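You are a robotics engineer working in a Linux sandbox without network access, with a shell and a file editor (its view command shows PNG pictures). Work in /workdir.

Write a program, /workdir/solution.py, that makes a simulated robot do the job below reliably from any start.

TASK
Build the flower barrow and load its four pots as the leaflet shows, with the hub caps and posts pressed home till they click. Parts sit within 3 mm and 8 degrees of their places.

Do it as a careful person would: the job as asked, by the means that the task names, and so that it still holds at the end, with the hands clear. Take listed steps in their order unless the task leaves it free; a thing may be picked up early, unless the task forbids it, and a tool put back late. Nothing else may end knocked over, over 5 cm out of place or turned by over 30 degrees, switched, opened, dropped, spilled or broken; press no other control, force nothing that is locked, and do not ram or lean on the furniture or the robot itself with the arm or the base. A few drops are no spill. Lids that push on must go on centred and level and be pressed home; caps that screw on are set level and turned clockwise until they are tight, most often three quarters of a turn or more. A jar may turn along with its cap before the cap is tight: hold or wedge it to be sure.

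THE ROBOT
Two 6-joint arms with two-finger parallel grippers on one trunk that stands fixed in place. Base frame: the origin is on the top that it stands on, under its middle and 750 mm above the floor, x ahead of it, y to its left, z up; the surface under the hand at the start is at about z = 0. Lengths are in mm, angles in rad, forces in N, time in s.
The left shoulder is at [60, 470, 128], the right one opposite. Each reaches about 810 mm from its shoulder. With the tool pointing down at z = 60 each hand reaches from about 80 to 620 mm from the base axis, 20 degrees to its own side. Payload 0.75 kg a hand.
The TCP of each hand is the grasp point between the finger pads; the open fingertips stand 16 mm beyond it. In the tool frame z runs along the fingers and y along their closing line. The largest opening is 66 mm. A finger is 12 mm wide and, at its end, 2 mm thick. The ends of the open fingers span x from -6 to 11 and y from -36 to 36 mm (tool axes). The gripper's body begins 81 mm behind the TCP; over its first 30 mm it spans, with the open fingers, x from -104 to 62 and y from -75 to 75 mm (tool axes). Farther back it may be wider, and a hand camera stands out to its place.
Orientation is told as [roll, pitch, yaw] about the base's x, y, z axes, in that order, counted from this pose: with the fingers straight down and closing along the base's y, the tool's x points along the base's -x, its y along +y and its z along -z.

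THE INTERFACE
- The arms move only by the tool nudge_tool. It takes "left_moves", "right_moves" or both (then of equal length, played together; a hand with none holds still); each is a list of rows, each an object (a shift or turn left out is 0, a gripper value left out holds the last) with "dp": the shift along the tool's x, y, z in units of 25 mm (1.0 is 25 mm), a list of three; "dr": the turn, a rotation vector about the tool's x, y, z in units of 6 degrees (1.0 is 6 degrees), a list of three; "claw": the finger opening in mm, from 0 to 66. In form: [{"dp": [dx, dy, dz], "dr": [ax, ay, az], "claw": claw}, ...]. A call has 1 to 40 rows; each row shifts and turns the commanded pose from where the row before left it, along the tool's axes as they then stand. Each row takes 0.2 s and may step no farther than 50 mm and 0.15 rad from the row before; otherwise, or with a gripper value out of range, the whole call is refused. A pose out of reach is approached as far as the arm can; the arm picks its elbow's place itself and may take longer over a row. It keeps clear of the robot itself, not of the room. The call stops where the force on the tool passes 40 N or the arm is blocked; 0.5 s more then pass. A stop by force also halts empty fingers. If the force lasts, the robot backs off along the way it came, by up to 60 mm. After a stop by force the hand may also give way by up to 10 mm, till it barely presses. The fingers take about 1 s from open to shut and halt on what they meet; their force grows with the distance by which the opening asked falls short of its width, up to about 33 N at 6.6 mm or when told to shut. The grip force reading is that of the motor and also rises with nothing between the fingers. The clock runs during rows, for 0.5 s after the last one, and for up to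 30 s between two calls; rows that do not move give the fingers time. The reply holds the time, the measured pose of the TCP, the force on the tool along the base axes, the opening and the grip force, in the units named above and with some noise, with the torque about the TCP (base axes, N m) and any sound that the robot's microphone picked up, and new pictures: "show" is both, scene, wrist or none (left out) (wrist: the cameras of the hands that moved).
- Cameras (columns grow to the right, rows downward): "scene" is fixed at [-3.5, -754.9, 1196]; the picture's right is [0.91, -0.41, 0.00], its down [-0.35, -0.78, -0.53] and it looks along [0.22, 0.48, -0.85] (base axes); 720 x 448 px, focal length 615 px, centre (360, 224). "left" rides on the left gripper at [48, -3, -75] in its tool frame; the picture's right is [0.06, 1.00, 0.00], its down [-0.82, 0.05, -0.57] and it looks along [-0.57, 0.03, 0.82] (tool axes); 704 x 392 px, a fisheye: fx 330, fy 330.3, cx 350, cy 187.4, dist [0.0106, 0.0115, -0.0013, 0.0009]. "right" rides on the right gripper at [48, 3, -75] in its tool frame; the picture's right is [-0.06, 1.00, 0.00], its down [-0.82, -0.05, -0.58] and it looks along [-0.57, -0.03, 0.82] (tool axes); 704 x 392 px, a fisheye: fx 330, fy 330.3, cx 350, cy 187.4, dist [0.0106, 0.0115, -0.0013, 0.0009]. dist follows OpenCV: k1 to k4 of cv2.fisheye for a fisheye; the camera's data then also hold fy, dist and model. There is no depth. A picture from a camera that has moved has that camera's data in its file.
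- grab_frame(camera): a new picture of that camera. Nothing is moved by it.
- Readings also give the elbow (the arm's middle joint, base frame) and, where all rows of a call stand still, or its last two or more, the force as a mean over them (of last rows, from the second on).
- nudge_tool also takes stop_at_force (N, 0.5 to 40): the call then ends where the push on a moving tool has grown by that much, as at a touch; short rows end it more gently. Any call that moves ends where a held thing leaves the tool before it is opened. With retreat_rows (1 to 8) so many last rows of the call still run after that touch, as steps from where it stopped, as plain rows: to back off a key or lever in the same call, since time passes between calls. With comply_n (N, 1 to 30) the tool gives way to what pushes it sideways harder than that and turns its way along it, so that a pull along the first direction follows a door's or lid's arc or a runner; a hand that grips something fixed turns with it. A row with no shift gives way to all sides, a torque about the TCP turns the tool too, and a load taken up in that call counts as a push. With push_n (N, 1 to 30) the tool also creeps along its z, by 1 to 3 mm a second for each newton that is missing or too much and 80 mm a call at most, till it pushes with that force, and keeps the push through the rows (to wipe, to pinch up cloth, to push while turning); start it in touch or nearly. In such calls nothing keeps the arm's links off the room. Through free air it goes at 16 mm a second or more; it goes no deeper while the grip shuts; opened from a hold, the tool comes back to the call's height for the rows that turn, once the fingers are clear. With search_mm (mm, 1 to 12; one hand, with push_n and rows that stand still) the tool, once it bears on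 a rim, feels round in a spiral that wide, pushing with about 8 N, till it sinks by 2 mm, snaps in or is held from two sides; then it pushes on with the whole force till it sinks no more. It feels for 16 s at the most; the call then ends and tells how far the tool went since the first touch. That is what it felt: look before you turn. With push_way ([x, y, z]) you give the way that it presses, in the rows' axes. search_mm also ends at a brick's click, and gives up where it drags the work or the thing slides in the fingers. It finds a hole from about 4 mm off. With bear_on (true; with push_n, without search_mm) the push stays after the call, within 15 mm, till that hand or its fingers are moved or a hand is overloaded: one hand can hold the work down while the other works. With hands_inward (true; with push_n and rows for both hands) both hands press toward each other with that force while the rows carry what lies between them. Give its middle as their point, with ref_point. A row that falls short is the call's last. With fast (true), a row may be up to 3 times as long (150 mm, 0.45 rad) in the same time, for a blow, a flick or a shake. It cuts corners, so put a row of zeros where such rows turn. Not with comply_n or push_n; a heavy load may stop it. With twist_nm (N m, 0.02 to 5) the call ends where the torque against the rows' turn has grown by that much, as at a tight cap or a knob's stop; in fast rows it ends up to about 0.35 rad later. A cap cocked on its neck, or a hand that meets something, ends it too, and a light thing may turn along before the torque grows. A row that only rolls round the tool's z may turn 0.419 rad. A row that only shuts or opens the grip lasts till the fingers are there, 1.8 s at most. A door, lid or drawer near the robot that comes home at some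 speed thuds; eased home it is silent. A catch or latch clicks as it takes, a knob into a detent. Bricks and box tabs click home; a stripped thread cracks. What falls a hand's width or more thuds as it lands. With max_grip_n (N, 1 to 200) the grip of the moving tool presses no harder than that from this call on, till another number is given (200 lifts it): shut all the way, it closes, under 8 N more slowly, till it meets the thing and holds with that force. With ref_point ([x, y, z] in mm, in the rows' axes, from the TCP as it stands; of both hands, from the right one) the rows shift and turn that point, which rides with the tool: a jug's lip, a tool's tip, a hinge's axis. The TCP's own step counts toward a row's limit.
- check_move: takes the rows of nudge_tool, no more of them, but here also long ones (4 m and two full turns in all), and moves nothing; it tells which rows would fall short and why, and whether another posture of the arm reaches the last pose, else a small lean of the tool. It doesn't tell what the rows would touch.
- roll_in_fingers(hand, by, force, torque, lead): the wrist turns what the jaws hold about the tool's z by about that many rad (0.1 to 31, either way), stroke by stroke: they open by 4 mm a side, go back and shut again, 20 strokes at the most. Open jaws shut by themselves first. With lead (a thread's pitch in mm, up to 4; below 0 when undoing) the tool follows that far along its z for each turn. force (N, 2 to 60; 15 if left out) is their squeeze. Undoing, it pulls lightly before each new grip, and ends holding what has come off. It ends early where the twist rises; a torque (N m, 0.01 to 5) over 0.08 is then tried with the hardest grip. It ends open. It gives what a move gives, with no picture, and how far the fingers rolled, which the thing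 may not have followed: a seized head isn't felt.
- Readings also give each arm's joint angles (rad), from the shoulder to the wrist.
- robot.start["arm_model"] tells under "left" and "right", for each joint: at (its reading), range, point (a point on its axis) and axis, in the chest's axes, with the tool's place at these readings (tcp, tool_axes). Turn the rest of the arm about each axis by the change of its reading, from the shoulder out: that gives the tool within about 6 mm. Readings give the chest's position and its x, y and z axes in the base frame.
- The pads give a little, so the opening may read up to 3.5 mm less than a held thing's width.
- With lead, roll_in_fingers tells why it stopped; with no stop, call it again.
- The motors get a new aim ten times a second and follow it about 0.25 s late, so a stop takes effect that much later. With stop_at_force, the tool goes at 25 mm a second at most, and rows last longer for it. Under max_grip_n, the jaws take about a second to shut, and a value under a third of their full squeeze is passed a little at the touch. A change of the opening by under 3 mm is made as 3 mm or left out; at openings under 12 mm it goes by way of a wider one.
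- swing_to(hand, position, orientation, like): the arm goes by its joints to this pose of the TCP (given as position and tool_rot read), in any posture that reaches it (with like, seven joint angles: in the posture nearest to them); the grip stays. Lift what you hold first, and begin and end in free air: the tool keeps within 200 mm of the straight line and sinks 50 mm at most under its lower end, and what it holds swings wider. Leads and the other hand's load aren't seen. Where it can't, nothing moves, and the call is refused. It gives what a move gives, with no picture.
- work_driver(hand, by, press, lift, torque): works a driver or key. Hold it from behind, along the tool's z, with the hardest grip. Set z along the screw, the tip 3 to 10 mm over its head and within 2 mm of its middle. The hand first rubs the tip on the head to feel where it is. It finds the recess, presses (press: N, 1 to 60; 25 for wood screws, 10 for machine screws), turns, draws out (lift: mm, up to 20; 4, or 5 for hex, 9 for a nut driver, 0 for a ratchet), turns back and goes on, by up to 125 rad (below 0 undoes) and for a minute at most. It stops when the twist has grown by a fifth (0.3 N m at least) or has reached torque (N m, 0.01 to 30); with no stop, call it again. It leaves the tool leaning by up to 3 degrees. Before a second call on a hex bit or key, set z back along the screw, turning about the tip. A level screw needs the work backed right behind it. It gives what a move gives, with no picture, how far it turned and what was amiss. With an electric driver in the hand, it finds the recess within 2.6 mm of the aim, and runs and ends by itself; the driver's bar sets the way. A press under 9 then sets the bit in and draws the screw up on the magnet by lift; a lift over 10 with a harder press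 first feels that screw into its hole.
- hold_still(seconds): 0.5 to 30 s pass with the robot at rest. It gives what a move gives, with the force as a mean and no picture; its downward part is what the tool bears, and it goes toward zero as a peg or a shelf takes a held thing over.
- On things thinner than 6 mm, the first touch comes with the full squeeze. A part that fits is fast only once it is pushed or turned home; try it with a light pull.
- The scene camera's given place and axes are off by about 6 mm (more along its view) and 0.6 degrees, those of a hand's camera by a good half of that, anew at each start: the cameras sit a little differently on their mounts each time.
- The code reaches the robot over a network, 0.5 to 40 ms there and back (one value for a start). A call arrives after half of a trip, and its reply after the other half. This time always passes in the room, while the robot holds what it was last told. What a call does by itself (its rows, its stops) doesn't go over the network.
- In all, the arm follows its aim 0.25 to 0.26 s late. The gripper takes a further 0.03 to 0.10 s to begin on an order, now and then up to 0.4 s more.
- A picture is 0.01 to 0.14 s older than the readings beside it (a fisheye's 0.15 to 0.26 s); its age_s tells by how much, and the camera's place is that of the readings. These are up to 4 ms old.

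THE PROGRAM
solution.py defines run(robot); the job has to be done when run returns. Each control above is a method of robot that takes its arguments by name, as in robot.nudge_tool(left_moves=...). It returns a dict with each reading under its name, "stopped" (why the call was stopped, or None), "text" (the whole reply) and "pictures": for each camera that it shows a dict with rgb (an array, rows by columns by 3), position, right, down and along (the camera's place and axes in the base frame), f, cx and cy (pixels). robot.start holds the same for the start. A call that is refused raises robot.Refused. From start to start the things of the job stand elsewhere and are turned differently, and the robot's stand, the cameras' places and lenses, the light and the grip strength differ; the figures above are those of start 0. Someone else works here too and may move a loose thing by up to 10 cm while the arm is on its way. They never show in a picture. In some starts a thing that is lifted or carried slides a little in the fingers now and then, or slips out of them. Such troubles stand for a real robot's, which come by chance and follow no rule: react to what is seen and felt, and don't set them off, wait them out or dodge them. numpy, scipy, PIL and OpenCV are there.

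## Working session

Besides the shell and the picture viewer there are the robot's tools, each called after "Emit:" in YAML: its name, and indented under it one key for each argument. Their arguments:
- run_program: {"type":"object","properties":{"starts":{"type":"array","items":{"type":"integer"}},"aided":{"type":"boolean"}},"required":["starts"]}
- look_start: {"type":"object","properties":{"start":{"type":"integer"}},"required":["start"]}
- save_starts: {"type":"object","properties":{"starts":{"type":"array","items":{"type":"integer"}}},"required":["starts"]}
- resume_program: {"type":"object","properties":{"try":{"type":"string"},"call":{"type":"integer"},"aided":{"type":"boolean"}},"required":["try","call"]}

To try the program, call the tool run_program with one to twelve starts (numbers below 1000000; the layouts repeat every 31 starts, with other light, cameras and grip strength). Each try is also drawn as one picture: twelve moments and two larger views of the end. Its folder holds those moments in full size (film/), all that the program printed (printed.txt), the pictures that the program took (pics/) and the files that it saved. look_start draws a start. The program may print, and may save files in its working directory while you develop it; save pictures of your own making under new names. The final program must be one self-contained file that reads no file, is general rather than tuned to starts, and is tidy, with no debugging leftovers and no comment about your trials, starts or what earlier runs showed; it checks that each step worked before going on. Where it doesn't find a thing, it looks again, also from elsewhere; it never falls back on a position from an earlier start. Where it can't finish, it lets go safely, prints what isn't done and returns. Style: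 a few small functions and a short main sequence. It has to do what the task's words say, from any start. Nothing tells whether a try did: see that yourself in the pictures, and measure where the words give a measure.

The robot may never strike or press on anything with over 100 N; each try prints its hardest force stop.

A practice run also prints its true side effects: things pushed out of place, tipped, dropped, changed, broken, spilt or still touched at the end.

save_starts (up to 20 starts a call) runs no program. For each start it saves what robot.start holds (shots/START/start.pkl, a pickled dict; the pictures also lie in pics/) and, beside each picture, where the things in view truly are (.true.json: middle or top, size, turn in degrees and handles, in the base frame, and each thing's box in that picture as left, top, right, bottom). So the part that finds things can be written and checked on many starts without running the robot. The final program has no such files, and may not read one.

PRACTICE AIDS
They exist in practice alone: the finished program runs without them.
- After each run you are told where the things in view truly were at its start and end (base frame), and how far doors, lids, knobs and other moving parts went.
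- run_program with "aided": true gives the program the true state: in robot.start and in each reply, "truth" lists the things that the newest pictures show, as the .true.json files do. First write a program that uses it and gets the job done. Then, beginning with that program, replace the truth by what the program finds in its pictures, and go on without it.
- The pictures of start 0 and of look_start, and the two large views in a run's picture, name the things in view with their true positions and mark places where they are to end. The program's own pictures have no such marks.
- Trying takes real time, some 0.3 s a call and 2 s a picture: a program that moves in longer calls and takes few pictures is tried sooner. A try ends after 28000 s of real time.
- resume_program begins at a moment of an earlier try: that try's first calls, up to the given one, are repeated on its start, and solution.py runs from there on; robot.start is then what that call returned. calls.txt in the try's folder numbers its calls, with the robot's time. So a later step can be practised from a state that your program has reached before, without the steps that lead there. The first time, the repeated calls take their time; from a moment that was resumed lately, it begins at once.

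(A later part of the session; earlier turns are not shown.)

```bash
cd /workdir; cat src/d_arm.py
```

```text
# ---------------------------------------------------------------- the arms

DOWN = np.diag([-1.0, 1, -1, 1])
PINCH = np.array([3.5, 0, 11])
UPPER_ARM, CRANK, FOREARM, HAND, OPEN = 305.94, 0.1974, 300.0, 200.0, 66
LOWEST = np.array([-2.9, -1.7, 0.45, -2.9, 0.28, -2.95])
HIGHEST = np.array([2.9, 1.15, 3.0, 2.9, 2.12, 2.95])
STIFFNESS = np.array([300.0, 300, 300, 140, 140, 100])
HAND_BALLS = np.array(
    [(x, y, -93, 20) for x in (-12, 12) for y in np.linspace(-66, 66, 7)]
    + [(x, y, z, 20) for x, z in ((-96, -114), (-74, -126), (-46, -128)) for y in (-12, 12)]
    + [(51, 0, -86, 19), (32, 0, -92, 12), (-8, 0, -124, 36), (0, 0, -160, 42), (0, 0, -200, 48)], float)


def grip(pinch, tilt=0.0):
    """The tool's pose that pinches at this point along y; with a tilt it comes from -x, camera low."""
    return shift(*pinch) @ spin("y", -tilt) @ DOWN @ shift(*-PINCH)


@cache
def hand_balls(opening):
    """Balls (x, y, z, radius) that cover the hand with a little to spare."""
    balls = [HAND_BALLS]
    for side, depth in product(SIDES, (15.5, 10, 3, -6, -17, -30, -45, -62)):
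        a, b, c, d = np.array(finger_section(depth, opening, side))
        corners = [a, b, c, d] + [(a + b) / 2, (c + d) / 2, (b + d) / 2] * (depth < 0)
        balls.append(np.c_[corners, np.full(len(corners), 1.5 + (15.5 - depth) / 20)])
    return np.vstack(balls)


def move_balls(pose, balls):
    moved = balls.copy()
    moved[:, :3] = apply(pose, balls[:, :3])
    return moved


def foot_gap(tool):
    """How much nearer the robot lets a hand come to its feet."""
    x, y, z = apply(tool, [(0, 27, -72), (0, -27, -72)]).T
    return norm(np.c_[x - 60, abs(y) - 470, np.maximum(z - 35, 0)]).min() - 158


def comfort(joints):
    """How far the joints are from the ends of their useful ranges."""
    return -1.0 if joints is None else min((joints - LOWEST).min(), (HIGHEST - joints).min())


class Arm:
    """One arm. Its joints and pose are the true ones: the readings plus the calibrated offsets."""

    parent = None

    def __init__(self, robot, name, clicks):
        self.robot, self.name, self.side = robot, name, 1 if name == "right" else -1
        self.shoulder = np.array([60, -470 * self.side, 128.0])
        self.offsets, self.learnt = np.zeros(6), np.zeros((2, 6))
        self.mount = shift(48, 3 * self.side, -75) @ spin("z", 3.35 * self.side) @ spin("y", -35.06) @ spin("z", 90)
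        self.mate = self.aim = self.wanted = self.view = None
        self.claw, self.clicks, self.shunned = OPEN, clicks, []
        self.read(robot.start)

    def links(self, joints):
        """The elbow's place and the tool's pose."""
        q = joints * [self.side, 1, 1, self.side, 1, self.side]
        elbow = shift(*self.shoulder) @ turn("z", q[0]) @ turn("y", q[1]) @ shift(60, 0, 300)
        wrist = elbow @ turn("y", q[2]) @ shift(z=FOREARM) @ turn("z", q[3]) @ turn("y", q[4])
        return elbow[:3, 3], wrist @ turn("z", q[5]) @ shift(z=HAND)

    def forward(self, joints):
        return self.links(joints)[1]

    def backward(self, pose):
        """The joint angles for a tool pose, or None if it is too far."""
        x, y, z = pose[:3, 3] - HAND * pose[:3, 2] - self.shoulder
        far = hypot(x, y, z)
        if not 60 < far < UPPER_ARM + FOREARM - 0.5:
            return None
        waist = atan2(y, x)
        shoulder = atan2(hypot(x, y), z) - acos((UPPER_ARM ** 2 + far ** 2 - FOREARM ** 2) / (2 * UPPER_ARM * far)) - CRANK
        elbow = pi - acos((UPPER_ARM ** 2 + FOREARM ** 2 - far ** 2) / (2 * UPPER_ARM * FOREARM)) + CRANK
        rest = turn("y", -shoulder - elbow) @ turn("z", -waist) @ pose
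        return np.array([self.side * waist, shoulder, elbow, self.side * atan2(rest[1, 2], rest[0, 2]),
                         acos(max(-1, min(1, rest[2, 2]))), self.side * atan2(rest[2, 1], -rest[2, 0])])

    def jacobian(self, joints):
        """The tool's shift and turn, in its own axes, for each joint's turn."""
        back = inverse(self.forward(joints))
        return np.column_stack([untwist(back @ self.forward(joints + d)) * 1e4 for d in np.eye(6) * 1e-4])

    def balls(self, joints, hand):
        """Balls that cover the forearm and, given in the tool's axes, the hand and its load."""
        elbow, tool = self.links(joints)
        wrist = tool[:3, 3] - HAND * tool[:3, 2]
        forearm = wrist + np.outer(np.linspace(0.15, 1, 6), elbow - wrist)
        return np.vstack([move_balls(tool, hand), np.c_[forearm, [48, 42, 38, 38, 42, 55]]])

    def filled(self, tools, opening):
        """The balls that the arm fills at these tool poses."""
        return np.vstack([self.balls(self.backward(tool), hand_balls(min(OPEN, round(opening)))) for tool in tools])

    def read(self, reply):
        roll, pitch, yaw = reply[self.name + "_tool_rot"]
        self.told = shift(*reply[self.name + "_position"]) @ turn("z", yaw) @ turn("y", pitch) @ turn("x", roll) @ DOWN
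        self.posture = list(reply[self.name + "_joint angles"])
        self.raw = np.delete(self.posture, 2)
        finer = self.backward(self.told)
        if finer is not None and abs(finer - self.raw).max() < 0.02:
            self.raw = finer
        self.width = reply[self.name + "_grip_width"]

    def call(self, control, **arguments):
        """Calls the robot, and takes in the readings of both arms and what was heard."""
        try:
            reply = getattr(self.robot, control)(**arguments)
        except self.robot.Refused as refusal:
            raise Trouble(f"a move of the {self.name} arm was refused: {refusal}") from refusal
        heard = " ".join(line for line in reply["text"].splitlines() if "heard" in line)
        self.clicks += [self.name] * (heard.count("snap") + heard.count("click"))
        del self.clicks[:heard.count("pop")]
        fault = reply["stopped"] or "out of reach" in reply["text"] and "short of its goal"
        for arm in self, self.mate:
            arm.read(reply)
            arm.aim = None if fault else arm.aim
        if fault:
            raise Trouble(f"the {self.name} arm was {fault}")
        return reply

    @property
    def joints(self):
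        return self.raw + self.offsets

    @property
    def pose(self):
        return self.forward(self.joints)

    def slack(self, joints):
        """How far the aim has to lead each joint against its friction, when it turns down and when up."""
        elbow, tool = self.links(joints)
        load = 0.0083 * norm((elbow - self.shoulder)[:2]) + 0.0132 * norm((tool[:3, 3] - HAND * tool[:3, 2] - self.shoulder)[:2])
        return self.learnt + np.array([[-3, -12 - 4.2 * load, -14, -3, -4, -3], [3, -2, 2, 3, 3, 3]]) / 1000

    def relax(self):
        """Stops pressing and stays where it is, with an aim that is known."""
        self.aim, self.wanted = self.forward(self.raw + self.slack(self.joints).mean(0)), None
        rot = self.aim @ DOWN
        angles = [atan2(rot[2, 1], rot[2, 2]), atan2(-rot[2, 0], hypot(rot[0, 0], rot[1, 0])), heading(rot)]
        try:
            self.call("swing_to", hand=self.name, position=self.aim[:3, 3].tolist(), orientation=angles, like=self.posture)
        except Trouble:
            self.aim = self.told

    def send(self, aims, rest=2, **options):
        """Plays rows through these aims for the motors, then rests."""
        rows = []
        for aim in aims:
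            step = untwist(inverse(self.aim) @ aim)
            count = int(max(norm(step[:3]) / 48, norm(step[3:]) / 0.145)) + 1
            for _ in range(count):
                rows.append({"dp": (step[:3] / count / 25).tolist(), "dr": (np.degrees(step[3:]) / count / 6).tolist()})
                self.aim = self.aim @ twist(step / count)
                step[:3] = step[:3] @ twist(step / count)[:3, :3]
        rows += [{} for _ in range(rest)]
        for first in range(0, len(rows), 40):
            reply = self.call("nudge_tool", **{self.name + "_moves": rows[first:first + 40]}, **options)
        return reply

    def follow(self, path, free=True, **options):
        """Leads the joints through a path, making up for their friction; in free air it learns that friction."""
        if self.aim is None:
            self.relax()
        aims, before = [], self.joints if free or self.wanted is None else self.wanted
        for joints in path:
            down, up = self.slack(joints)
            way = np.clip((joints - before) / 0.0006, -1, 1)
            lead = (up + down) / 2 + way * (up - down) / 2 - self.offsets
            aims += [self.forward(before + lead)] * (not aims) + [self.forward(joints + lead)]
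            before = joints
        self.wanted = None
        self.send(aims, **options)
        if free and apart(self.pose, self.forward(before)) > 30:
            raise Trouble(f"the {self.name} arm has met something")
        if free:
            lesson = np.clip(before - self.joints, -0.012, 0.012) * np.array([0.45 - 0.2 * way, 0.45 + 0.2 * way])
            self.learnt = np.clip(self.learnt + lesson, -0.025, 0.025)

    def strained(self, pose, force, point=PINCH):
        """The joint angles to aim for so as to press with this force at a point of the tool."""
        joints, push = self.backward(pose), force @ pose[:3, :3]
        if comfort(joints) < -0.07:
            raise Trouble(f"the {self.name} arm can't reach its work")
        return joints + self.jacobian(joints).T @ np.concatenate([push, np.cross(point, push)]) / 1000 / STIFFNESS

    def press(self, steps, point=PINCH):
        """Goes through (pose, force) steps in touch with something."""
        path = [self.strained(pose, force, point) for pose, force in steps]
        self.follow(path, free=False)
        self.wanted = path[-1]

    def push(self, way, force, rows=10, **options):
        """Creeps along a direction till the tool pushes with this force."""
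        self.aim = None
        self.send([], rows, push_n=force, push_way=(way @ self.told[:3, :3]).tolist(), **options)

    def line(self, goal, step=12.0):
        """The joints along the straight way to a pose."""
        start = self.pose
        change = untwist(inverse(start) @ goal)
        count = int(max(norm(change[:3]) / step, norm(change[3:]) / 0.08)) + 1
        path = [self.backward(start @ twist(change * (i + 1) / count)) for i in range(count)]
        if min(map(comfort, path)) < -0.07 or abs(np.diff([self.joints] + path, axis=0)).max() > 0.5:
            raise Trouble(f"the {self.name} arm can't go straight to its goal")
        if (move_balls(goal, HAND_BALLS) @ [0, 0, 1, -1]).min() < -3:
            raise Trouble(f"the {self.name} hand would meet the table")
        return path

    def slide(self, goal, step=12.0, **options):
        return self.follow(self.line(goal, step), **options)

    def settle(self, goal, tolerance, tries=3, points=(PINCH,), lax=np.zeros(3)):
        """Goes to a pose in free air and corrects till these points are near their places; along lax it matters less."""
        for _ in range(tries):
            errors = apply(self.pose, points) - apply(goal, points)
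            if norm(errors - 0.6 * np.outer(errors @ lax, lax)).max() < tolerance:
                return
            self.slide(goal)

    def set_claw(self, opening):
        self.claw = opening
        self.call("nudge_tool", **{self.name + "_moves": [{"claw": float(opening)}, {}, {}]})

    def hand_shape(self, joints):
        """The hand and the forearm, as they block the other hand's sight."""
        shape = Shape().include(fingers_shape(self.width), self.forward(joints))
        for *centre, radius in self.balls(joints, HAND_BALLS):
            shape.solid(centre + radius * np.vstack([np.eye(3), -np.eye(3)]) * 1.3, DARK)
        return shape

    def look(self):
        picture = self.send([], show="wrist")["pictures"][self.name]
        hands = self.mate.hand_shape(self.mate.joints).include(fingers_shape(self.width), self.pose)
        self.view = View(picture, self.pose @ self.mount, hands)
        return self.view
```

```bash
cd /workdir; cat src/e_things.py src/fb_finding.py
```

```text
# ---------------------------------------------------------------- the things

UPRIGHT = [np.eye(4)]
ROUND = [spin("z", a) for a in range(0, 360, 15)]
EITHER_WAY = ROUND[::12]
LEANS = (0, 12, -12, 24, -24)
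FLAT = spin("x", 90)


class Kind:
    """What parts of one sort have in common.

    bulk: rough boxes (x, y and z ranges) or upright cylinders (radius, z range) to keep clear of
    grips: the ways to hold it, as (tool pose in its axes, width there, drawback)
    spins: the turns that leave it looking the same
    rests: the ways it can lie on the table
    pegs: the points that must meet their holes, and depth: how far these go in
    play: how much wider than the part the fingers open to take it
    snaps: whether it clicks home
    """

    def __init__(self, shape, bulk, grips=(), spins=EITHER_WAY, rests=UPRIGHT, pegs=(), depth=0, play=14, snaps=False):
        self.shape, self.grips, self.spins, self.rests = shape, grips, spins, rests
        self.pegs, self.depth, self.play, self.snaps = np.array(pegs, float), depth, play, snaps
        self.bulk, skin = [], Shape(11)
        for *across, zs in bulk:
            ranges = np.array([*across, zs] if len(across) == 2 else [(-across[0], across[0])] * 2 + [zs], float)
            self.bulk.append((shift(*ranges.mean(1)), np.diff(ranges).ravel() / 2, len(across) == 1))
            if len(across) == 2:
                skin.box(*ranges)
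            else:
                for z in np.linspace(*zs, 2 + (zs[1] - zs[0]) // 15):
                    skin.ring(z * Z, Z, across[0])
        self.balls = np.c_[skin.points, np.zeros(len(skin.points))]


def grips(pinch, width, tilts, drawback=0, axes=np.eye(4)):
    """Grips at a point, the first tilt being the best."""
    return [(axes @ grip(pinch, tilt), width, drawback + abs(tilt - tilts[0]) / 5) for tilt in tilts]


def flat_grips(pinch, width):
    """Grips across a plate that lies on either face, at either end."""
    x, y, z = pinch
    return [way for i, k in product(SIDES, SIDES) for way in grips((i * x, k * y, z), width, (0,), 15, spin("x", 90 * k))]


def pot_kind(clay, flowers):
    return Kind(pot_shape(clay, flowers), [(21.5, (0, 36)), (15, (36, 50))], grips((0, 0, 30), 42.5, LEANS + (35, -35)), ROUND,
                UPRIGHT + [shift(z=11.6) @ spin("y", 71)], [(0, 0, 0)], 9)


BODY = Kind(body_shape(), [((-120, 120), (-40, 40), (0, 54)), ((-63, -47), (-69, 69), (22, 38)), ((120, 162), (-32, 32), (44, 53))],
            grips((0, 0, 53.5), 20, LEANS, 0, spin("z", 90)) + grips((0, 0, 53.5), 20, LEANS, 0, spin("z", -90)), UPRIGHT, play=20)
BLOCK = Kind(block_shape(), [((-85, 85), (-100, 100), (0, 20))])
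WHEEL = Kind(wheel_shape(), [(29, (-4, 4))], grips((0, 0, 20), 8, (0,), 0, FLAT) + grips((0, 0, 3.5), 58, (50, 45), 10),
             ROUND + [spin("x", 180) @ s for s in ROUND], [shift(z=4), shift(z=29) @ FLAT], [(0, 0, 0)], 16)
CAP = Kind(cap_shape(), [(9, (0, 16))], grips((0, 0, 11.5), 18, (54, 50, 46)) + grips((0, 0, 9), 18, LEANS + (35, -35), 5),
           ROUND, UPRIGHT + [shift(z=9) @ FLAT], [(0, 0, 0)], 8, 18, True)
POTS = {"white pot": pot_kind(PALE, PINK), "blue pot": pot_kind(BLUE, YELLOW),
        "yellow pot": pot_kind(YELLOW, PURPLE), "purple pot": pot_kind(PURPLE, PALE)}
RAIL = Kind(rail_shape(), [((-85, 85), (-3, 3), (-8, 25))],
            [way for x in (0, 50, -50) for way in grips((x, 0, 18), 6, (0, -8, 8), abs(x) / 8)] + flat_grips((43.6, 12, 2), 24.5),
            rests=[shift(z=3) @ FLAT], pegs=[(65, 0, -8), (-65, 0, -8)], depth=8)
POST = Kind(post_shape(), [(6, (-8, 116))], grips((0, 0, 66), 12, LEANS) + grips((-2, 0, 66), 12, (45,), 12) + grips((2, 0, 66), 12, (-45,), 12),
            ROUND, [shift(y=54, z=6) @ FLAT], [(0, 0, -8)], 8, 18, True)
AWNING = Kind(awning_shape(), [((-122, 122), (-30, 30), (0, 23))],
              [way for x in (0, 45, -45, 85, -85) for way in grips((x, 0, 9), 59, LEANS, abs(x) / 3)], pegs=[(108, 0, 12), (-108, 0, 12)], depth=11)
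SIGN = Kind(sign_shape(), [((-35, 35), (-2, 2), (-9, 24))],
            [way for x in (0, 16, -16) for way in grips((x, 0, 15), 4, LEANS, abs(x) / 4)] + flat_grips((24, 12, 3), 24),
            rests=[shift(z=2) @ FLAT], pegs=[(10, 0, -9), (-10, 0, -9)], depth=9)
LEAFLET = Kind(leaflet_shape(), [((15 * i, 193), (-213, 213), (0, 29 * i + 29)) for i in range(9)])
STAND = Kind(Shape(), [(48, (0, 110)), ((-250, 15), (-28, 28), (0, 600))])
FOOT = Kind(Shape(), [(104, (0, 18)), (74, (0, 85)), (62, (0, 170)), ((-200, -60), (-52, 52), (0, 65))])
UNSEEN = Kind(Shape(), [((-100, 700), (-650, 650), (0, 140)), ((440, 700), (-340, 340), (0, 200)), ((475, 700), (-340, 340), (0, 265))])
BARROW = Kind(Shape(), [((-122, 122), (-40, 40), (0, 170)), ((-84, -26), (-78, 78), (0, 59)), ((120, 162), (-32, 32), (0, 53))])

ON_TABLE = {"body": BODY, "block": BLOCK, "awning": AWNING, "leaflet": LEAFLET, **POTS, "cap 1": CAP, "cap 2": CAP}
ON_BLOCK = {"wheel 1": (WHEEL, shift(46, 78, 37) @ FLAT), "wheel 2": (WHEEL, shift(-40, 78, 37) @ FLAT),
            "rail 1": (RAIL, shift(0, -75, 20)), "rail 2": (RAIL, shift(0, -30, 20)),
            "post 1": (POST, shift(0, 25, 20)), "post 2": (POST, shift(-55, 25, 20)), "sign": (SIGN, shift(52, 25, 20))}


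class Thing:
    """A thing with its pose relative to what carries it: another thing, a hand or (None) the table.

    While it is lost, its pose is where it was last; its homes are the (carrier, pose) that it may have dropped into.
    """

    def __init__(self, name, kind, local=np.eye(4), parent=None, lost=False):
        self.name, self.kind, self.local, self.parent, self.lost = name, kind, local, parent, lost
        self.homes = [(parent, local)] if parent else []

    @property
    def pose(self):
        return self.local if self.parent is None else self.parent.pose @ self.local

    @property
    def root(self):
        return self.parent.root if isinstance(self.parent, Thing) else self

    def put(self, pose, parent):
        self.local, self.parent = rigid(pose if parent is None else inverse(parent.pose) @ pose), parent

    def rides_on(self, carrier):
        return self is carrier or self.parent is carrier or isinstance(self.parent, Thing) and self.parent.rides_on(carrier)

    def ground(self):
        """Takes out the small tilt and rise that sightings have given to the body or the block under it."""
        if self.root.kind in (BODY, BLOCK) and self.root.parent is None:
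            self.root.local = level(self.root.local)


class Room:
    """What an arm has to keep clear of: the table, these things, and the balls that cover the other arm."""

    def __init__(self, things, others=np.zeros((0, 4))):
        bulk = [(thing.pose @ box, half, round_) for thing in things for box, half, round_ in thing.kind.bulk]
        self.frames = np.array([inverse(box)[:3] for box, _, _ in bulk]).reshape(-1, 3, 4)
        self.halves = np.array([half for _, half, _ in bulk]).reshape(-1, 3)
        self.rounds, self.others = np.array([round_ for _, _, round_ in bulk], bool), others

    def gap(self, balls, fine=False, table=True):
        """The least clearance; if fine, that of small balls counts for more, as fingertips may go near."""
        middle = balls[:, :3].mean(0)
        reach = norm(balls[:, :3] - middle).max() + 70
        near = norm(np.maximum(abs(self.frames @ np.append(middle, 1)) - self.halves, 0)) < reach
        gaps = balls[:, 2] if table else np.full(len(balls), 99.0)
        if near.any():
            local = abs(self.frames[near, :, :3] @ balls[:, :3].T + self.frames[near, :, 3:])
            rounds = self.rounds[near]
            local[rounds, 0], local[rounds, 1] = np.hypot(local[rounds, 0], local[rounds, 1]), 0
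            out = local - self.halves[near, :, None]
            gaps = np.minimum(gaps, (np.sqrt((np.maximum(out, 0) ** 2).sum(1)) + np.minimum(out.max(1), 0)).min(0))
        others = self.others[norm(self.others[:, :3] - middle) < reach + 55]
        if len(others):
            gaps = np.minimum(gaps, (cdist(balls[:, :3], others[:, :3]) - others[:, 3] - 6).min(1))
        gaps = gaps - balls[:, 3]
        return (gaps / np.clip(balls[:, 3] / 6, 0.25, 1)).min() if fine else gaps.min()

    def gap_to(self, thing, pose):
        return self.gap(move_balls(pose, thing.kind.balls), table=False)


class Cell:
    """The two arms and all that is known of the table; clicks has an entry for each push fit that was heard to go home."""

    def __init__(self, robot):
        self.clicks = []
        self.left, self.right = self.arms = Arm(robot, "left", self.clicks), Arm(robot, "right", self.clicks)
        self.left.mate, self.right.mate = self.right, self.left
        self.things = [Thing(name, kind, shift(z=-999), lost=True) for name, kind in ON_TABLE.items()]
        self.things += [Thing(name, kind, slot, self["block"]) for name, (kind, slot) in ON_BLOCK.items()]
        self.things += [Thing("foot", FOOT, shift(*arm.shoulder[:2])) for arm in self.arms]
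        self.things += [Thing("stand", STAND), Thing("unseen", UNSEEN)]
        self.dice, self.ready, self.done, self.handled = np.random.default_rng(0), False, [], self["body"]

    def __getitem__(self, name):
        return next(thing for thing in self.things if thing.name == name)

    def riders(self, carrier):
        return [thing for thing in self.things if thing.rides_on(carrier)]

    def load(self, arm):
        return next((thing for thing in self.things if thing.parent is arm), None)

    def laden_hand(self, arm):
        back = inverse(arm.pose)
        return np.vstack([hand_balls(round(arm.width))] + [move_balls(back @ t.pose, t.kind.balls) for t in self.riders(arm)])

    def room(self, arm):
        return Room([t for t in self.things if not t.rides_on(arm)], arm.mate.filled([arm.mate.pose], arm.mate.width))

    def standing(self, without=()):
        """The things that no hand holds."""
        return [t for t in self.things if t.root.parent is None and not any(map(t.rides_on, without))]

    def scenery(self, without=()):
        shape = Shape()
        for thing in self.things:
            if not (thing in without or thing.lost or thing.root.lost):
                shape.include(thing.kind.shape, thing.pose)
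        return shape

    def cover(self, view, without=()):
        """Everything that may hide something in a view."""
        return self.scenery(without).include(view.hands)

    def route(self, arm, goal):
        """Joint angles that lead to the goal, clear of everything."""
        room, hand, start = self.room(arm), self.laden_hand(arm), arm.joints

        def gap_at(joints):
            pose = arm.forward(joints)
            return pose, min(room.gap(arm.balls(joints, hand)), foot_gap(pose))

        def clear(joints, ends=(gap_at(start), gap_at(goal))):
            pose, gap = gap_at(joints)
            return gap > min(14, *(its_gap - 1.5 + 0.15 * apart(pose, end) for end, its_gap in ends))

        def passable(a, b):
            return all(map(clear, self.dice.permutation(between(arm, [a, b]))))

        if passable(start, goal):
            return between(arm, [start, goal])
        trees = [[start]], [[goal]]
        for attempt in range(600):
            mine, theirs = trees[attempt % 2], trees[1 - attempt % 2]
            if attempt < 10:
                way, corner = mine[0], raised(arm, mine[0][0], 110 + 50 * (attempt // 2))
            else:
                way = mine[self.dice.integers(len(mine))]
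                corner = withdrawn(arm, way[-1], self.dice)
            if corner is not None and passable(way[-1], corner):
                mine.append(way + [corner])
                for other in sorted(theirs, key=lambda other: len(other) + norm(other[-1] - corner))[:5]:
                    if passable(corner, other[-1]):
                        return between(arm, (mine[-1] + other[::-1])[::1 - 2 * (attempt % 2)])
        raise NoWay(f"the {arm.name} arm finds no clear way")

    def travel(self, arm, goal):
        joints = arm.backward(goal)
        if comfort(joints) < -0.05:
            raise Trouble(f"the {arm.name} arm can't reach its goal")
        arm.follow(self.route(arm, joints))

    def park(self, arm):
        rest = shift(250, -420 * arm.side, 290) @ DOWN
        if apart(arm.pose, rest) > 40:
            self.travel(arm, rest)

    def park_both(self):
        with suppress(NoWay):
            self.park(self.right)
        self.park(self.left)
        self.park(self.right)


def raised(arm, joints, height):
    """The joints with the tool lifted to this height, drawn in as far as the reach demands."""
    pose = arm.forward(joints)
    inward = unit((arm.shoulder - pose[:3, 3]) * [1, 1, 0])
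    for draw in range(0, 160, 10):
        lifted = arm.backward(shift(*draw * inward + max(0, height - pose[2, 3]) * Z) @ pose)
        if height > pose[2, 3] and comfort(lifted) >= min(0, comfort(joints)) and abs(lifted - joints).max() < 1.6:
            return lifted
    return None


def withdrawn(arm, joints, dice):
    """The joints after a random step, most often up, back along the tool or toward the shoulder."""
    pose = arm.forward(joints)
    ways = np.array([Z, -pose[:3, 2], unit((arm.shoulder - pose[:3, 3]) * [1, 1, 0]), unit(dice.normal(size=3))])
    moved = arm.backward(shift(*dice.random(4) ** 2 * 130 @ ways) @ pose)
    if moved is None or abs(moved - joints).max() > 1.6:
        return None
    return np.clip(moved + dice.normal(0, [0.1, 0, 0, 0.3, 0.3, 0.8]) * (dice.random() < 0.4), LOWEST, HIGHEST)


def between(arm, corners):
    """Short steps from corner to corner, with a pause at each."""
    path = []
    for a, b in zip(corners, corners[1:]):
        count = int(max(apart(arm.forward(a), arm.forward(b)) / 32, abs(b - a).max() / 0.125)) + 1
        path += [a + (b - a) * (i + 1) / count for i in range(count)] + [b]
    return path[:-1]


# ---------------------------------------------------------------- finding

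def on_table(x, y):
    """Whether a thing may lie here."""
    reach = np.hypot(x - 60, abs(y) - 470)
    return (abs(x - 285) < 345) & (abs(y + 75) < 515) & (reach > 80) & (reach < 675) & (np.hypot(x, y) > 30)


TABLE = np.array([(x, y, 10.0) for x in range(-30, 620, 30) for y in range(-560, 440, 30)
                  if 105 < hypot(x - 60, abs(y) - 470) < 640 and hypot(x, y) > 55])


def leaflet_portrait(dice):
    """Points on the leaflet's white face, on its drawings and on the table before it; by colour."""
    def face(y, up):
        return np.c_[135 / 297 * up, y, 265 / 297 * up]

    across, up = dice.uniform((-210, 0), (210, 1), (150, 2)).T
    drawings = np.repeat([(100, 48), (-93, 50), (155, 128), (52, 128), (-45, 128), (-150, 128)], 10, axis=0)
    return {PRINT: face(across, 297 * up ** 1.5), WOOD: np.c_[-4 - 25 * up, across, 0 * up][:50],
            INK: face(*(drawings + dice.normal(0, 6, drawings.shape)).T)}


def portrait(things, rest, dice):
    """Points on top of these things, with the first at rest, and on the table round them; by colour."""
    shape = Shape()
    for thing in things:
        shape.include(thing.kind.shape, rest @ inverse(things[0].pose) @ thing.pose)
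    balls, eye = shape.balls, 5000 * Z
    spots = dice.uniform((balls[:, :3] - balls[:, 3:]).min(0) - 8, (balls[:, :3] + balls[:, 3:]).max(0) + 8, (9000, 3))
    rays = unit(spots * [1, 1, 0] - eye)
    (depth, colours), (wider, _), margin = shape.cast(eye, rays), shape.cast(eye, rays, 2), 5 + balls[:, 3].max() / 20
    around = shape.cast(eye, rays, margin)[0] + margin
    colours[np.isinf(wider) & np.isfinite(around)] = WOOD
    points = eye + rays * np.where(colours == WOOD, around, depth)[:, None]
    return {colour: dice.choice(points[colours == colour], 4 + int((colours == colour).sum() ** 0.5)) for colour in set(colours) - {0, PLAIN}}


def evidence(cell, view, things, colours):
    """For each colour a map of where it shows unexplained, of where it could, and of how far the sight is free."""
    height, width = view.rgb.shape[:2]
    pixels = np.dstack(np.meshgrid(np.arange(1.5, width, 4), np.arange(1.5, height, 4))).reshape(-1, 2)
    depth, known = cell.cover(view, things).cast(view.pose[:3, 3], view.rays(pixels), 1.5)
    depth = np.minimum(depth, 2000) * view.shows(pixels, 6)
    depth, known = (cv2.resize(m.reshape(height // 4, -1).astype(np.float32), (width, height), interpolation=cv2.INTER_NEAREST) for m in (depth, known))
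    maps = {}
    for colour in colours:
        tint = view.tints[PALE if colour == WOOD and WHITE not in colours and PRINT not in colours else colour]
        tint = cv2.dilate(tint, np.ones((3, 3))) / np.float32(255)
        telling = np.maximum(tint * (colour in (MOSS, PINK, PURPLE, GREEN, BLUE)), 1 - view.tints[DARK] / np.float32(255))
        telling *= (known == 0) if colour == WOOD else (known != colour) & (known != PRINT)
        maps[colour] = cv2.merge([telling * (2 * tint - 1), telling, depth])
    return maps


def placed(places, points):
    """The points, for each (x, y, heading)."""
    c, s = np.cos(places[:, 2:]), np.sin(places[:, 2:])
    x, y, z = points.T
    return np.dstack([places[:, :1] + c * x - s * y, places[:, 1:2] + s * x + c * y, 0 * c + z])


def likeness(views, maps, looks, places):
    """How well the pictures bear out a portrait at each of these places, from -1 to 1."""
    scores = []
    for colour, points in looks.items():
        points, total = placed(places, points), 0
        for view, its_maps in zip(views, maps):
            read = sample(its_maps[colour], view.project(points))
            total += (read[..., :2] * (read[..., 2:] > norm(points - view.pose[:3, 3])[..., None] - 3)).mean(1) / len(views)
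        scores.append(1.3 * total[:, 0] / (total[:, 1] + 0.3))
    return np.where(on_table(*places.T[:2]), 0.75 * np.average(scores, 0, [len(points) for points in looks.values()]) + 0.25 * np.min(scores, 0), -1)


def seeds(views, maps, looks, dice):
    """Places (x, y, heading) that put a point of a portrait on a pixel of its colour."""
    places = [np.zeros((1, 3))]
    for (view, its_maps), colour in product(zip(views, maps), set(looks) - {WOOD, PALE}):
        pixels = np.argwhere((its_maps[colour][..., 0] > 0.3) & (its_maps[colour][..., 2] > 150))[:, ::-1]
        pixels = dice.permutation(pixels)[:6000]
        points, rays, eye = dice.choice(looks[colour], len(pixels)), view.rays(pixels), view.pose[:3, 3]
        spots = eye + rays * ((points[:, 2] - eye[2]) / np.minimum(rays[:, 2], -0.01))[:, None]
        angles = dice.uniform(-pi, pi, len(pixels))
        middles = spots[:, :2] @ [1, 1j] - points[:, :2] @ [1, 1j] * np.exp(1j * angles)
        found = np.c_[middles.real, middles.imag, angles]
        places.append(found[on_table(middles.real, middles.imag)][:1200 // len(views)])
    return np.vstack(places)


def likely_places(views, maps, looks, dice):
    """The few places, best first, where a portrait suits the pictures: (likeness, pose)."""
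    size = max(norm(points[:, :2]).max() for points in looks.values())
    places = seeds(views, maps, looks, dice)
    for jitter in np.array([0.2, 0.12, 0.08, 0.05, 0.03, 0.02, 0.01, 0]) * (size + 15):
        scores, best = likeness(views, maps, looks, places), []
        left = np.argsort(-scores)[:400]
        while len(left) and len(best) < 6 + jitter * 150 / (size + 15):
            best.append(left[0])
            gaps = places[left] - places[left[0]]
            left = left[norm(gaps[:, :2]) + size * abs(np.sin(gaps[:, 2] / 2)) > max(8, jitter)]
        places, scores = places[best], scores[best]
        steps = dice.standard_t(2, (len(best), 500 // len(best), 3)) * [jitter, jitter, jitter / size] / 2
        steps[:, 1, 2], steps[:, :2, :2], steps[:, 0, 2] = pi, 0, 0
        found, places = places, (places[:, None] + steps).reshape(-1, 3)
    return [(score, shift(x, y) @ turn("z", angle)) for score, (x, y, angle) in zip(scores, found)]


def guesses(cell, view, thing):
    """Where a lost thing may be, by this view: (likeness, carrier, pose on it). At first all things stand upright."""
    group = [thing] + [t for t in cell.riders(thing) if t is not thing and not t.lost]
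    found = [(0.8, parent, local) for parent, local in thing.homes]
    for rest in thing.kind.rests[:None if cell.ready else 1]:
        looks = portrait(group, rest, cell.dice)
        turns, odds = EITHER_WAY if thing.kind is BODY else UPRIGHT, 1 if rest is thing.kind.rests[0] else 0.8
        for score, place in likely_places([view], [evidence(cell, view, group, looks)], looks, cell.dice)[:3]:
            if score > 0.25 and all(apart(place @ rest, parent.pose @ local) > 15 for parent, local in thing.homes):
                found += [(score * odds, None, place @ s @ rest) for s in turns]
    return found


def detect(cell, views, thing):
    """Puts a thing where its colours and edges suit these views best; gives the share of its edges that are seen there."""
    best = (0.2, 0, thing.parent, thing.local)
    for view in views:
        for score, thing.parent, thing.local in guesses(cell, view, thing):
            thing.lost = False
            fit = search(cell, view, thing, SEATED if thing.parent else ROUGH)
            thing.put(fit.pose, thing.parent)
            merit = score * fit.quality * fit.count ** 0.1 * (fit.count >= 14)
            best = max(best, (merit, fit.quality, thing.parent, thing.local), key=first)
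    _, quality, thing.parent, thing.local = best
    return quality


def still_there(cell, view, thing):
    """Tells whether a thing is plainly seen about where it was last."""
    fit = search(cell, view, thing, SEATED if thing.parent else ROUGH)
    if fit.quality > 0.72 and fit.count > 50:
        thing.put(fit.pose, thing.parent)
        return True
    return False


def find(cell, views, thing):
    """Seeks a lost thing in these views and, in doubt, takes a closer look."""
    if thing.kind is LEAFLET:
        looks = leaflet_portrait(cell.dice)
        score, place = likely_places(views, [evidence(cell, view, [thing], looks) for view in views], looks, cell.dice)[0]
        thing.local, thing.lost = (place, False) if score > 0.14 else (thing.local, True)
        return
    if still_there(cell, views[-1], thing):
        thing.lost = False
        return
    quality = detect(cell, views, thing)
    thing.lost = True
    if quality and (quality < 0.72 or thing.parent is None and thing.pose[2, 2] < 0.9):
        quality = detect(cell, [look_at(cell, thing, cell.arms, (190, 330))], thing)
    thing.lost = quality < 0.5


def in_sight(view, cover):
    """How well a view shows each spot of the table, from 0 to 1."""
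    eye = view.pose[:3, 3]
    depth, rays = norm(TABLE - eye), unit(TABLE - eye)
    shown = view.shows(view.project(TABLE), 22) & (cover.cast(eye, rays, 5)[0] > depth)
    return shown * np.clip((-rays[:, 2] - 0.55) / 0.15, 0, 1) * np.clip((660 - depth) / 100, 0, 1)


def look_round(cell, odds):
    """Takes a picture of those spots of the table that have the best odds."""
    ways = []
    for arm in cell.arms:
        scenery = cell.scenery().include(arm.mate.hand_shape(arm.mate.joints))
        for tool in viewpoints(cell, arm, cell.dice.choice(TABLE, 250, p=odds / odds.sum()), (300, 450), (-35, 20)):
            ways.append((odds @ in_sight(*imagined(arm, tool, scenery)) / (1 + norm(arm.backward(tool) - arm.joints) / 20), arm, tool))
    if not ways:
        raise Trouble("no hand can get a look at the table")
    _, arm, tool = max(ways, key=first)
    cell.travel(arm, tool)
    return arm.look()


def survey(cell, things, least=1):
    """Looks over the table, first around where these things were, till all of them are found."""
    odds, views = 0.01 + sum(np.exp(-norm(TABLE - thing.pose[:3, 3]) / 50) for thing in things), []
    for thing in things:
        thing.lost = True
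    while any(thing.lost for thing in things):
        if len(views) == 16:
            raise Trouble(f"the {next(thing.name for thing in things if thing.lost)} can't be found")
        views.append(look_round(cell, odds))
        odds = odds * (1 - 0.9 * in_sight(views[-1], cell.cover(views[-1])))
        for thing in things * (len(views) >= least):
            if thing.lost:
                find(cell, views if len(views) == least or thing.kind is LEAFLET else views[-1:], thing)
```

```bash
cd /workdir; cat dev/wrap.py; cat lv.sh lr.sh sheet.py sv.py dev/st.py dev/res.py dev/pk.py solution.py
```

```text
"""dev harness: tracing, overlays, truth comparison, state dumps"""
import os; os.environ['OMP_NUM_THREADS']='1'; os.environ['OPENBLAS_NUM_THREADS']='1'
import sys,time,pickle,traceback,json,numpy as np,cv2
import barrow as B
from base import watchdog
np.set_printoptions(precision=1,suppress=True,linewidth=200)
class S: calls=0; t=0; depth=0; truth=[]; n=0; cell=None; f=None; t0=time.time(); view=None; last={}; quiet=0; troubles=[]; failed=[]; done=[]; pecks=[]
def log(*a):
    if S.f is None: S.f=open('log.txt','a'); os.makedirs('o',exist_ok=True)
    print('%4d %6.1f '%(S.calls,S.t)+'  '*S.depth+' '.join(str(x) for x in a),file=S.f,flush=True)
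class Proxy:
    def __init__(s,r): s.r=r; s.start=r.start; s.Refused=r.Refused
    def __getattr__(s,n):
        if n.startswith('__') or n=='r': raise AttributeError(n)
        f=getattr(s.r,n)
        def call(**k):
            if S.calls>S.limit: raise KeyboardInterrupt('call limit')
            o=f(**k); S.calls+=1; S.t=o.get('t',S.t); S.last=o
            if o.get('pictures'): S.truth=o.get('truth') or []
            extra=[l for l in o['text'].split('\n') if not l.startswith(('left_','right_','t:','chest','left joints','right joints'))]
            if o.get('stopped') or any(w in o['text'].lower() for w in ('click','sound','thud','short','heard')): log('!!',o.get('stopped'),'|'.join(extra)[:400])
            return o
        return call
    def __getstate__(s): return {}
CENTRE={id(B.BODY):((21,0,27),'barrow body'),id(B.BLOCK):((0,0,10),'drilled block'),id(B.WHEEL):((0,0,0),'pink wheel'),id(B.CAP):((0,0,8),'hub cap'),id(B.LEAFLET):((96,0,132),'leaflet'),
 id(B.RAIL):((0,0,8.2),'picket rail'),id(B.POST):((0,0,54),'awning post'),id(B.AWNING):((0,0,11.5),'striped awning'),id(B.SIGN):((0,0,7.5),'shop sign')}
for n,k in B.POTS.items(): CENTRE[id(k)]=((0,0,25),n.replace(' ',' flower '))
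def true_of(t):
    if id(t.kind) not in CENTRE: return None
    c,n=CENTRE[id(t.kind)]; p=B.apply(t.pose,c); c=[x for x in S.truth if n in x['name']]
    if not c: return None
    x=min(c,key=lambda x:B.norm(np.array(x['centre'])-p)); return p,x
def cmp(t):
    r=true_of(t)
    if r is None: return ''
    p,x=r; m=180 if t.kind is not B.BODY else 360
    return ' [est-true %s yaw %.1f tilt %.1f/%s]'%(p-x['centre'],(np.degrees(B.heading(t.pose))-x['yaw']-90*(t.kind is B.LEAFLET)+m/2)%m-m/2,np.degrees(np.arccos(np.clip(t.pose[2,2],-1,1))),x.get('tilt'))
def six(P): v=B.untwist(P); return np.r_[v[:3],np.degrees(v[3:])]
def nm(a):
    if isinstance(a,(B.Thing,B.Arm,B.Job)): return a.name
    if isinstance(a,np.ndarray) and a.shape==(4,4): return str(a[:3,3])
    if isinstance(a,(int,float,str)): return str(a)[:12]
    if isinstance(a,list) and a and isinstance(a[0],B.Thing): return ','.join(t.name for t in a)
    return ''
def trace(name,after=None,owner=B):
    if not hasattr(owner,name): return
    f=getattr(owner,name)
    def g(*a,**k):
        log(name,*[x for x in map(nm,a) if x]); S.depth+=1
        try:
            r=f(*a,**k)
            if after: after(r,*a)
            return r
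        except B.Trouble as e:
            if not hasattr(e,'logged'): e.logged=1; log('TROUBLE',e); S.troubles.append('%d:%s'%(S.calls,str(e)[4:50]))
            raise
        finally: S.depth-=1
    setattr(owner,name,g)
def draw(view,shape,pose,cover,col):
    if not hasattr(view,'img'): return
    try: e=B.Edges(view,shape,pose,cover)
    except Exception: return
    for p in e.pixels(pose): cv2.circle(view.img,(int((p[0]*2+.5)*8),int((p[1]*2+.5)*8)),8,col,-1,cv2.LINE_AA,3)
    cv2.imwrite('o/%03d.jpg'%view.n,view.img,[cv2.IMWRITE_JPEG_QUALITY,85])
def dumpcell():
    c=S.cell; pn=lambda p:getattr(p,'name',None)
    return dict(things=[(t.name,t.local,pn(t.parent)) for t in c.things],more=[(t.lost,[(pn(p),l) for p,l in t.homes]) for t in c.things],
        arms=[{k:v for k,v in a.__dict__.items() if k not in('robot','view','mate')} for a in c.arms],extra={k:v for k,v in c.__dict__.items() if k not in('things','arms','left','right','robot','done','handled')})
def kind_of(n): return B.POTS[n] if n in B.POTS else B.UNSEEN if n=='unknown' else getattr(B,[w for w in n.split() if isinstance(getattr(B,w.upper(),0),B.Kind)][0].upper())
def loadcell(c,d):
    c.things=[B.Thing(n,kind_of(n),L) for n,L,p in d['things']]
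    P=lambda p:c.left if p=='left' else c.right if p=='right' else c[p] if p else None
    for t,(n,L,p) in zip(c.things,d['things']): t.parent=P(p)
    for t,(lost,homes) in zip(c.things,d.get('more',[])): t.lost=lost; t.homes=[(P(p),l) for p,l in homes]
    for a,x in zip(c.arms,d['arms']): a.__dict__.update(x)
    c.__dict__.update(d.get('extra',{}))
    for a in c.arms: a.clicks=c.clicks
def force(arm): return np.array(S.last.get(arm.name+'_force',(0,0,0)))
def install(limit=2500):
    S.limit=limit
    _V=B.View.__init__
    def V(s,picture,*a): _V(s,picture,*a); s.picture=picture
    B.View.__init__=V
    _look=B.Arm.look
    def look(s,*a,**k):
        v=_look(s,*a,**k); S.n+=1; v.n=S.n; S.view=v; v.truth=S.truth
        v.img=cv2.resize(v.picture['rgb'][...,::-1],None,fx=2,fy=2,interpolation=cv2.INTER_CUBIC)
        log('LOOK #%d'%v.n,s.name); cv2.imwrite('o/%03d.jpg'%v.n,v.img,[cv2.IMWRITE_JPEG_QUALITY,85])
        pic=dict(v.picture); pic['rgb']=cv2.imencode('.png',pic['rgb'])[1]
        pickle.dump(dict(pic=pic,pose=v.pose,arm=s.name,cell=dumpcell(),truth=S.truth,call=S.calls),open('o/%03d.pkl'%v.n,'wb')); return v
    B.Arm.look=look
    _follow=B.Arm.follow
    def follow(s,path,*a,**k):
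        try: return _follow(s,path,*a,**k)
        finally:
            g=getattr(s,'goal',None); G=g[0] if g else s.forward(path[-1]); log('move',s.name[0],len(path),'to',B.apply(G,B.PINCH),'err',B.apply(s.pose,B.PINCH)-B.apply(G,B.PINCH),'rot',six(B.inverse(G)@s.pose)[3:],'F',force(s),'w',s.width,'push %s'%g[1] if g else '')
    B.Arm.follow=follow
    _claw=B.Arm.set_claw
    def claw(s,w,**k): _claw(s,w,**k); log('claw',s.name[0],w,'->',s.width,'F',force(s))
    B.Arm.set_claw=claw
    def sighted(f):
        def g(cell,view,thing,*a,**k):
            before=thing.pose; r=f(cell,view,thing,*a,**k)
            if S.quiet: return r
            P=S.fit.pose
            log(f.__name__,thing.name,'q %.2f n %d'%(S.fit.quality,S.fit.count),'moved',six(B.inverse(before)@P),cmp(B.Thing('',thing.kind,P)))
            draw(view,thing.kind.shape,P,cell.cover(view,[thing]),(0,255,255) if thing.parent in cell.arms else (0,0,255)); return r
        return g
    for n in ('search','sight_load'): setattr(B,n,sighted(getattr(B,n)))
    _bf=B.best_fit
    def bf(*a,**k): S.fit=_bf(*a,**k); return S.fit
    B.best_fit=bf
    _detect=B.detect
    def detect(cell,views,t):
        S.quiet=1
        try: q=_detect(cell,views,t)
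        finally: S.quiet=0
        keep=S.truth; S.truth=[x for v in views for x in v.truth]
        log('detect',t.name,'q %.2f %s on %s'%(q,t.pose[:3,3],nm(t.parent)),cmp(t)); S.truth=keep; return q
    B.detect=detect
    def offs(s):
        if S.fitting and S.fitting.part.parent is s: log('   offsets',*S.fitting.offsets(),'mateF',force(s.mate))
    _press=B.Arm.press
    def press(s,steps,*a):
        s.goal=steps[-1]
        try: _press(s,steps,*a)
        finally: s.goal=None
        offs(s)
    B.Arm.press=press; S.fitting=None
    _push=B.Arm.push
    def push(s,way,f,*a,**k):
        p=s.pose
        try: _push(s,way,f,*a,**k)
        finally: log('PUSH',s.name[0],f,'moved',B.apply(s.pose,B.PINCH)-B.apply(p,B.PINCH),'rot',six(B.inverse(p)@s.pose)[3:],'F',force(s)); offs(s)
    B.Arm.push=push
    _relax=B.Arm.relax
    def relax(s):
        p=s.pose; _relax(s); log('relax',s.name[0],'moved',B.apply(s.pose,B.PINCH)-B.apply(p,B.PINCH),'F',force(s),'REFUSED' if s.aim is s.told else '')
    B.Arm.relax=relax
    def after(n):
        def g(r,s,*a):
            S.fitting=s; log('->',n,r,'offsets',*s.offsets())
            if n=='peck': S.pecks.append(s.part.name[0].upper() if r else s.part.name[0])
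        return g
    for n in ('peck','push_home','look','witness','approach','seated','back_out'): trace(n,after(n),B.Fitting)
    for n in TRACED: trace(n)
    trace('find',lambda r,cell,views,t:log('->','LOST' if t.lost else 'found',t.pose[:3,3],cmp(t)))
    trace('calibrate_mount',lambda r,arm:log('mount',six(B.inverse(B.Arm(arm.robot,arm.name,[]).mount)@arm.mount)))
    trace('solve_offsets',lambda r,cell,*a:log('misfit %.1f'%r,cell.left.offsets*1000,cell.right.offsets*1000,cmp(cell['body'])))
    trace('do_job',lambda r,cell,j:S.done.append(j.name)); _job=B.do_job
    def job(cell,j,*a):
        pickle.dump(dict(cell=dumpcell(),call=S.calls),open('state_%d.pkl'%S.calls,'wb'))
        log('=== JOB',j.name,'real %.0fs cpu %.0fs'%(time.time()-S.t0,time.process_time())); return _job(cell,j,*a)
    B.do_job=job
    _cell=B.Cell.__init__
    def cell(s,r): _cell(s,r); S.cell=s
    B.Cell.__init__=cell
TRACED='calibrate_joints take_hold withdraw make_room make_way carry set_down steady survey recover hand_over look_at shed'.split()
def build_on(cell,first=0):
    """dev main: goes on after a job that fails"""
    if not first:
        B.get_ready(cell); B.persist(cell,lambda:B.make_room(cell,B.JOBS)); B.match_caps(cell)
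    for job in B.JOBS[first:]:
        try: B.persist(cell,lambda:B.do_job(cell,job))
        except Exception as e:
            S.failed.append(job.name); log('GIVE UP',job.name)
            if not isinstance(e,B.Trouble): log(traceback.format_exc()); print('BUG',repr(e)[:150])
            if len(S.failed)>1: return
            B.draw_back(cell); B.empty_hands(cell); B.recover(cell)
        cell.clicks[:]=['x']*B.Fitting(cell,job).clicks; cell.done.append(job)
        for a in cell.arms: a.shunned.clear()
def guarded(robot,f,sec=3000,limit=2500):
    watchdog(sec); install(limit)
    try: f(Proxy(robot)); res='END'
    except BaseException as e: res='EXC '+repr(e)[:200]; log(traceback.format_exc())
    print(res,'| jobs',len(S.done),'failed',S.failed,'calls',S.calls,'looks',S.n,'t %.0f real %.0f cpu %.0f'%(S.t,time.time()-S.t0,time.process_time()))
    print('pecks',''.join(S.pecks)); print('troubles',S.troubles[:12])
#!/bin/sh
# lv.sh RUN START PATTERN NLINES
grep -A${4:-60} -m1 -e "$3" /workdir/runs/$1_start$2/log.txt | cut -c1-5,12- | sed -e 's/  */ /g' -e 's/\[ /[/g' -e 's/ \]/]/g' -e 's/-0\. /0 /g' -e 's/-0\.\]/0]/g' -e 's/est-true //' -e 's/rot \[[^]]*\] //' | cut -c1-${5:-150}
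#!/bin/sh
# lr.sh RUN START FROM TO [width]
awk -v a=$3 -v b=$4 '$1>=a && $1<=b' /workdir/runs/$1_start$2/log.txt | cut -c1-5,12- | sed -e 's/  */ /g' -e 's/\[ /[/g' -e 's/ \]/]/g' -e 's/-0\. /0 /g' -e 's/-0\.\]/0]/g' -e 's/est-true //' -e 's/rot \[[^]]*\] //' | cut -c1-${5:-150}
import sys,cv2,numpy as np,glob
d=glob.glob('/workdir/runs/'+sys.argv[1]+'*')[0] if '_' not in sys.argv[1] else '/workdir/runs/'+sys.argv[1].replace('_','_start')
args=[a for a in sys.argv[2:] if ':' not in a]; crop=[a for a in sys.argv[2:] if ':' in a]
ims=[cv2.imread(d+'/o/%03d.jpg'%int(a)) for a in args]
if crop: x0,y0,x1,y1=map(int,crop[0].split(':')); ims=[i[2*y0:2*y1,2*x0:2*x1] for i in ims]
for i,a in zip(ims,args): cv2.putText(i,a,(8,i.shape[0]-10),0,1.0,(255,255,255),2)
c=1 if len(ims)==1 else 2 if len(ims)<=4 or not crop else 3
while len(ims)%c: ims.append(ims[0]*0)
o=np.vstack([np.hstack(ims[i:i+c]) for i in range(0,len(ims),c)]); s=min(1,1500/o.shape[1])
cv2.imwrite('/workdir/v/a.png',cv2.resize(o,None,fx=s,fy=s,interpolation=cv2.INTER_AREA))
import sys,cv2,numpy as np
# sv.py run_start:n ... -> montage of raw overlays, 3 columns
ims=[]
for a in sys.argv[1:]:
    r,n=a.split(':'); i=cv2.imread('/workdir/runs/%s/o/%03d.jpg'%(r.replace('_','_start'),int(n))); i=cv2.resize(i,(640,356),interpolation=cv2.INTER_AREA); cv2.putText(i,a,(4,350),0,.6,(255,255,255),1); ims.append(i)
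c=3 if len(ims)>4 else 2
while len(ims)%c: ims.append(ims[0]*0)
cv2.imwrite('/workdir/v/a.png',np.vstack([np.hstack(ims[i:i+c]) for i in range(0,len(ims),c)]))
import os; os.environ['OMP_NUM_THREADS']='1'; os.environ['OPENBLAS_NUM_THREADS']='1'
import pickle,pk,wrap,barrow as B,numpy as np,glob,re
from barrow import *
def state(run,s,job,k=0):
    L=[l for l in open(f'/workdir/runs/{run}_start{s}/log.txt') if '=== JOB '+job in l]; n=int(L[k].split()[0])
    c=pk.newcell(); wrap.loadcell(c,pickle.load(open(f'/workdir/runs/{run}_start{s}/state_{n}.pkl','rb'))['cell']); return c
def J(n): return next(j for j in JOBS if j.name==n)
import pickle,numpy as np,wrap,barrow as B
def resume(robot,f):
    cell=B.Cell(robot); d=pickle.load(open(f,'rb')); wrap.loadcell(cell,d['cell'])
    for a in cell.arms: a.read(robot.start)
    return cell
def show(tag,*arms):
    o=wrap.S.last
    for a in arms:
        J=a.jacobian(a.raw); R=a.told[:3,:3]; F=np.array(o[a.name+'_force'])
        W=np.r_[F@R,np.array(o[a.name+'_moment'])@R*1000]
        print(tag,a.name[0],'dq',(a.backward(a.aim)-a.raw)*1000,'tau',-J.T@W/1000,'F',F,'at',B.apply(a.pose,B.PINCH))
import pickle,glob,cv2,numpy as np
import barrow as B, wrap
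class R: pass
_start=pickle.load(open('/workdir/shots/0/start.pkl','rb'))
def newcell():
    r=R(); r.start=_start; return B.Cell(r)
def viewof(arm,pic,pose=None):
    hands=arm.mate.hand_shape(arm.mate.joints).include(B.fingers_shape(arm.width),arm.pose)
    v=B.View(pic,arm.pose@arm.mount if pose is None else pose,hands); v.picture=pic; return v
def load(f):
    d=pickle.load(open(f,'rb')); pic=dict(d['pic']); pic['rgb']=cv2.imdecode(pic['rgb'],1)
    cell=newcell(); wrap.loadcell(cell,d['cell'])
    arm=cell.left if d['arm']=='left' else cell.right
    view=viewof(arm,pic); view.truth=wrap.S.truth=d['truth']
    for a in cell.arms: a.view=view
    return cell,arm,view,d
def path(run,start,n): return '/workdir/runs/%s_start%s/o/%03d.pkl'%(run,start,n)
def survey_views(run,s,ns,calibrated=True):
    good=load(path(run,s,21))[0]; out=[]
    for n in ns:
        cell,arm,view,d=load(path(run,s,n))
        if calibrated:
            for a,g in zip(cell.arms,good.arms): a.offsets=g.offsets
        v=viewof(arm,view.picture); v.truth=d['truth']; out.append(v)
    return out
def show(view,items,crop=None,scale=2):
    img=cv2.resize(view.picture['rgb'][...,::-1],None,fx=scale,fy=scale,interpolation=cv2.INTER_CUBIC)
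    for shape,pose,cover,col in items:
        for p in B.Edges(view,shape,pose,cover).pixels(pose): cv2.circle(img,(int(((p[0]+.5)*scale-.5)*8),int(((p[1]+.5)*scale-.5)*8)),8,col,-1,cv2.LINE_AA,3)
    return img if crop is None else img[crop[1]*scale:crop[3]*scale,crop[0]*scale:crop[2]*scale]
import sys; sys.path.insert(0,'/workdir/dev')
import wrap, barrow as B
def run(robot): wrap.guarded(robot, lambda r: wrap.build_on(B.Cell(r)), 3000, 1400)
```

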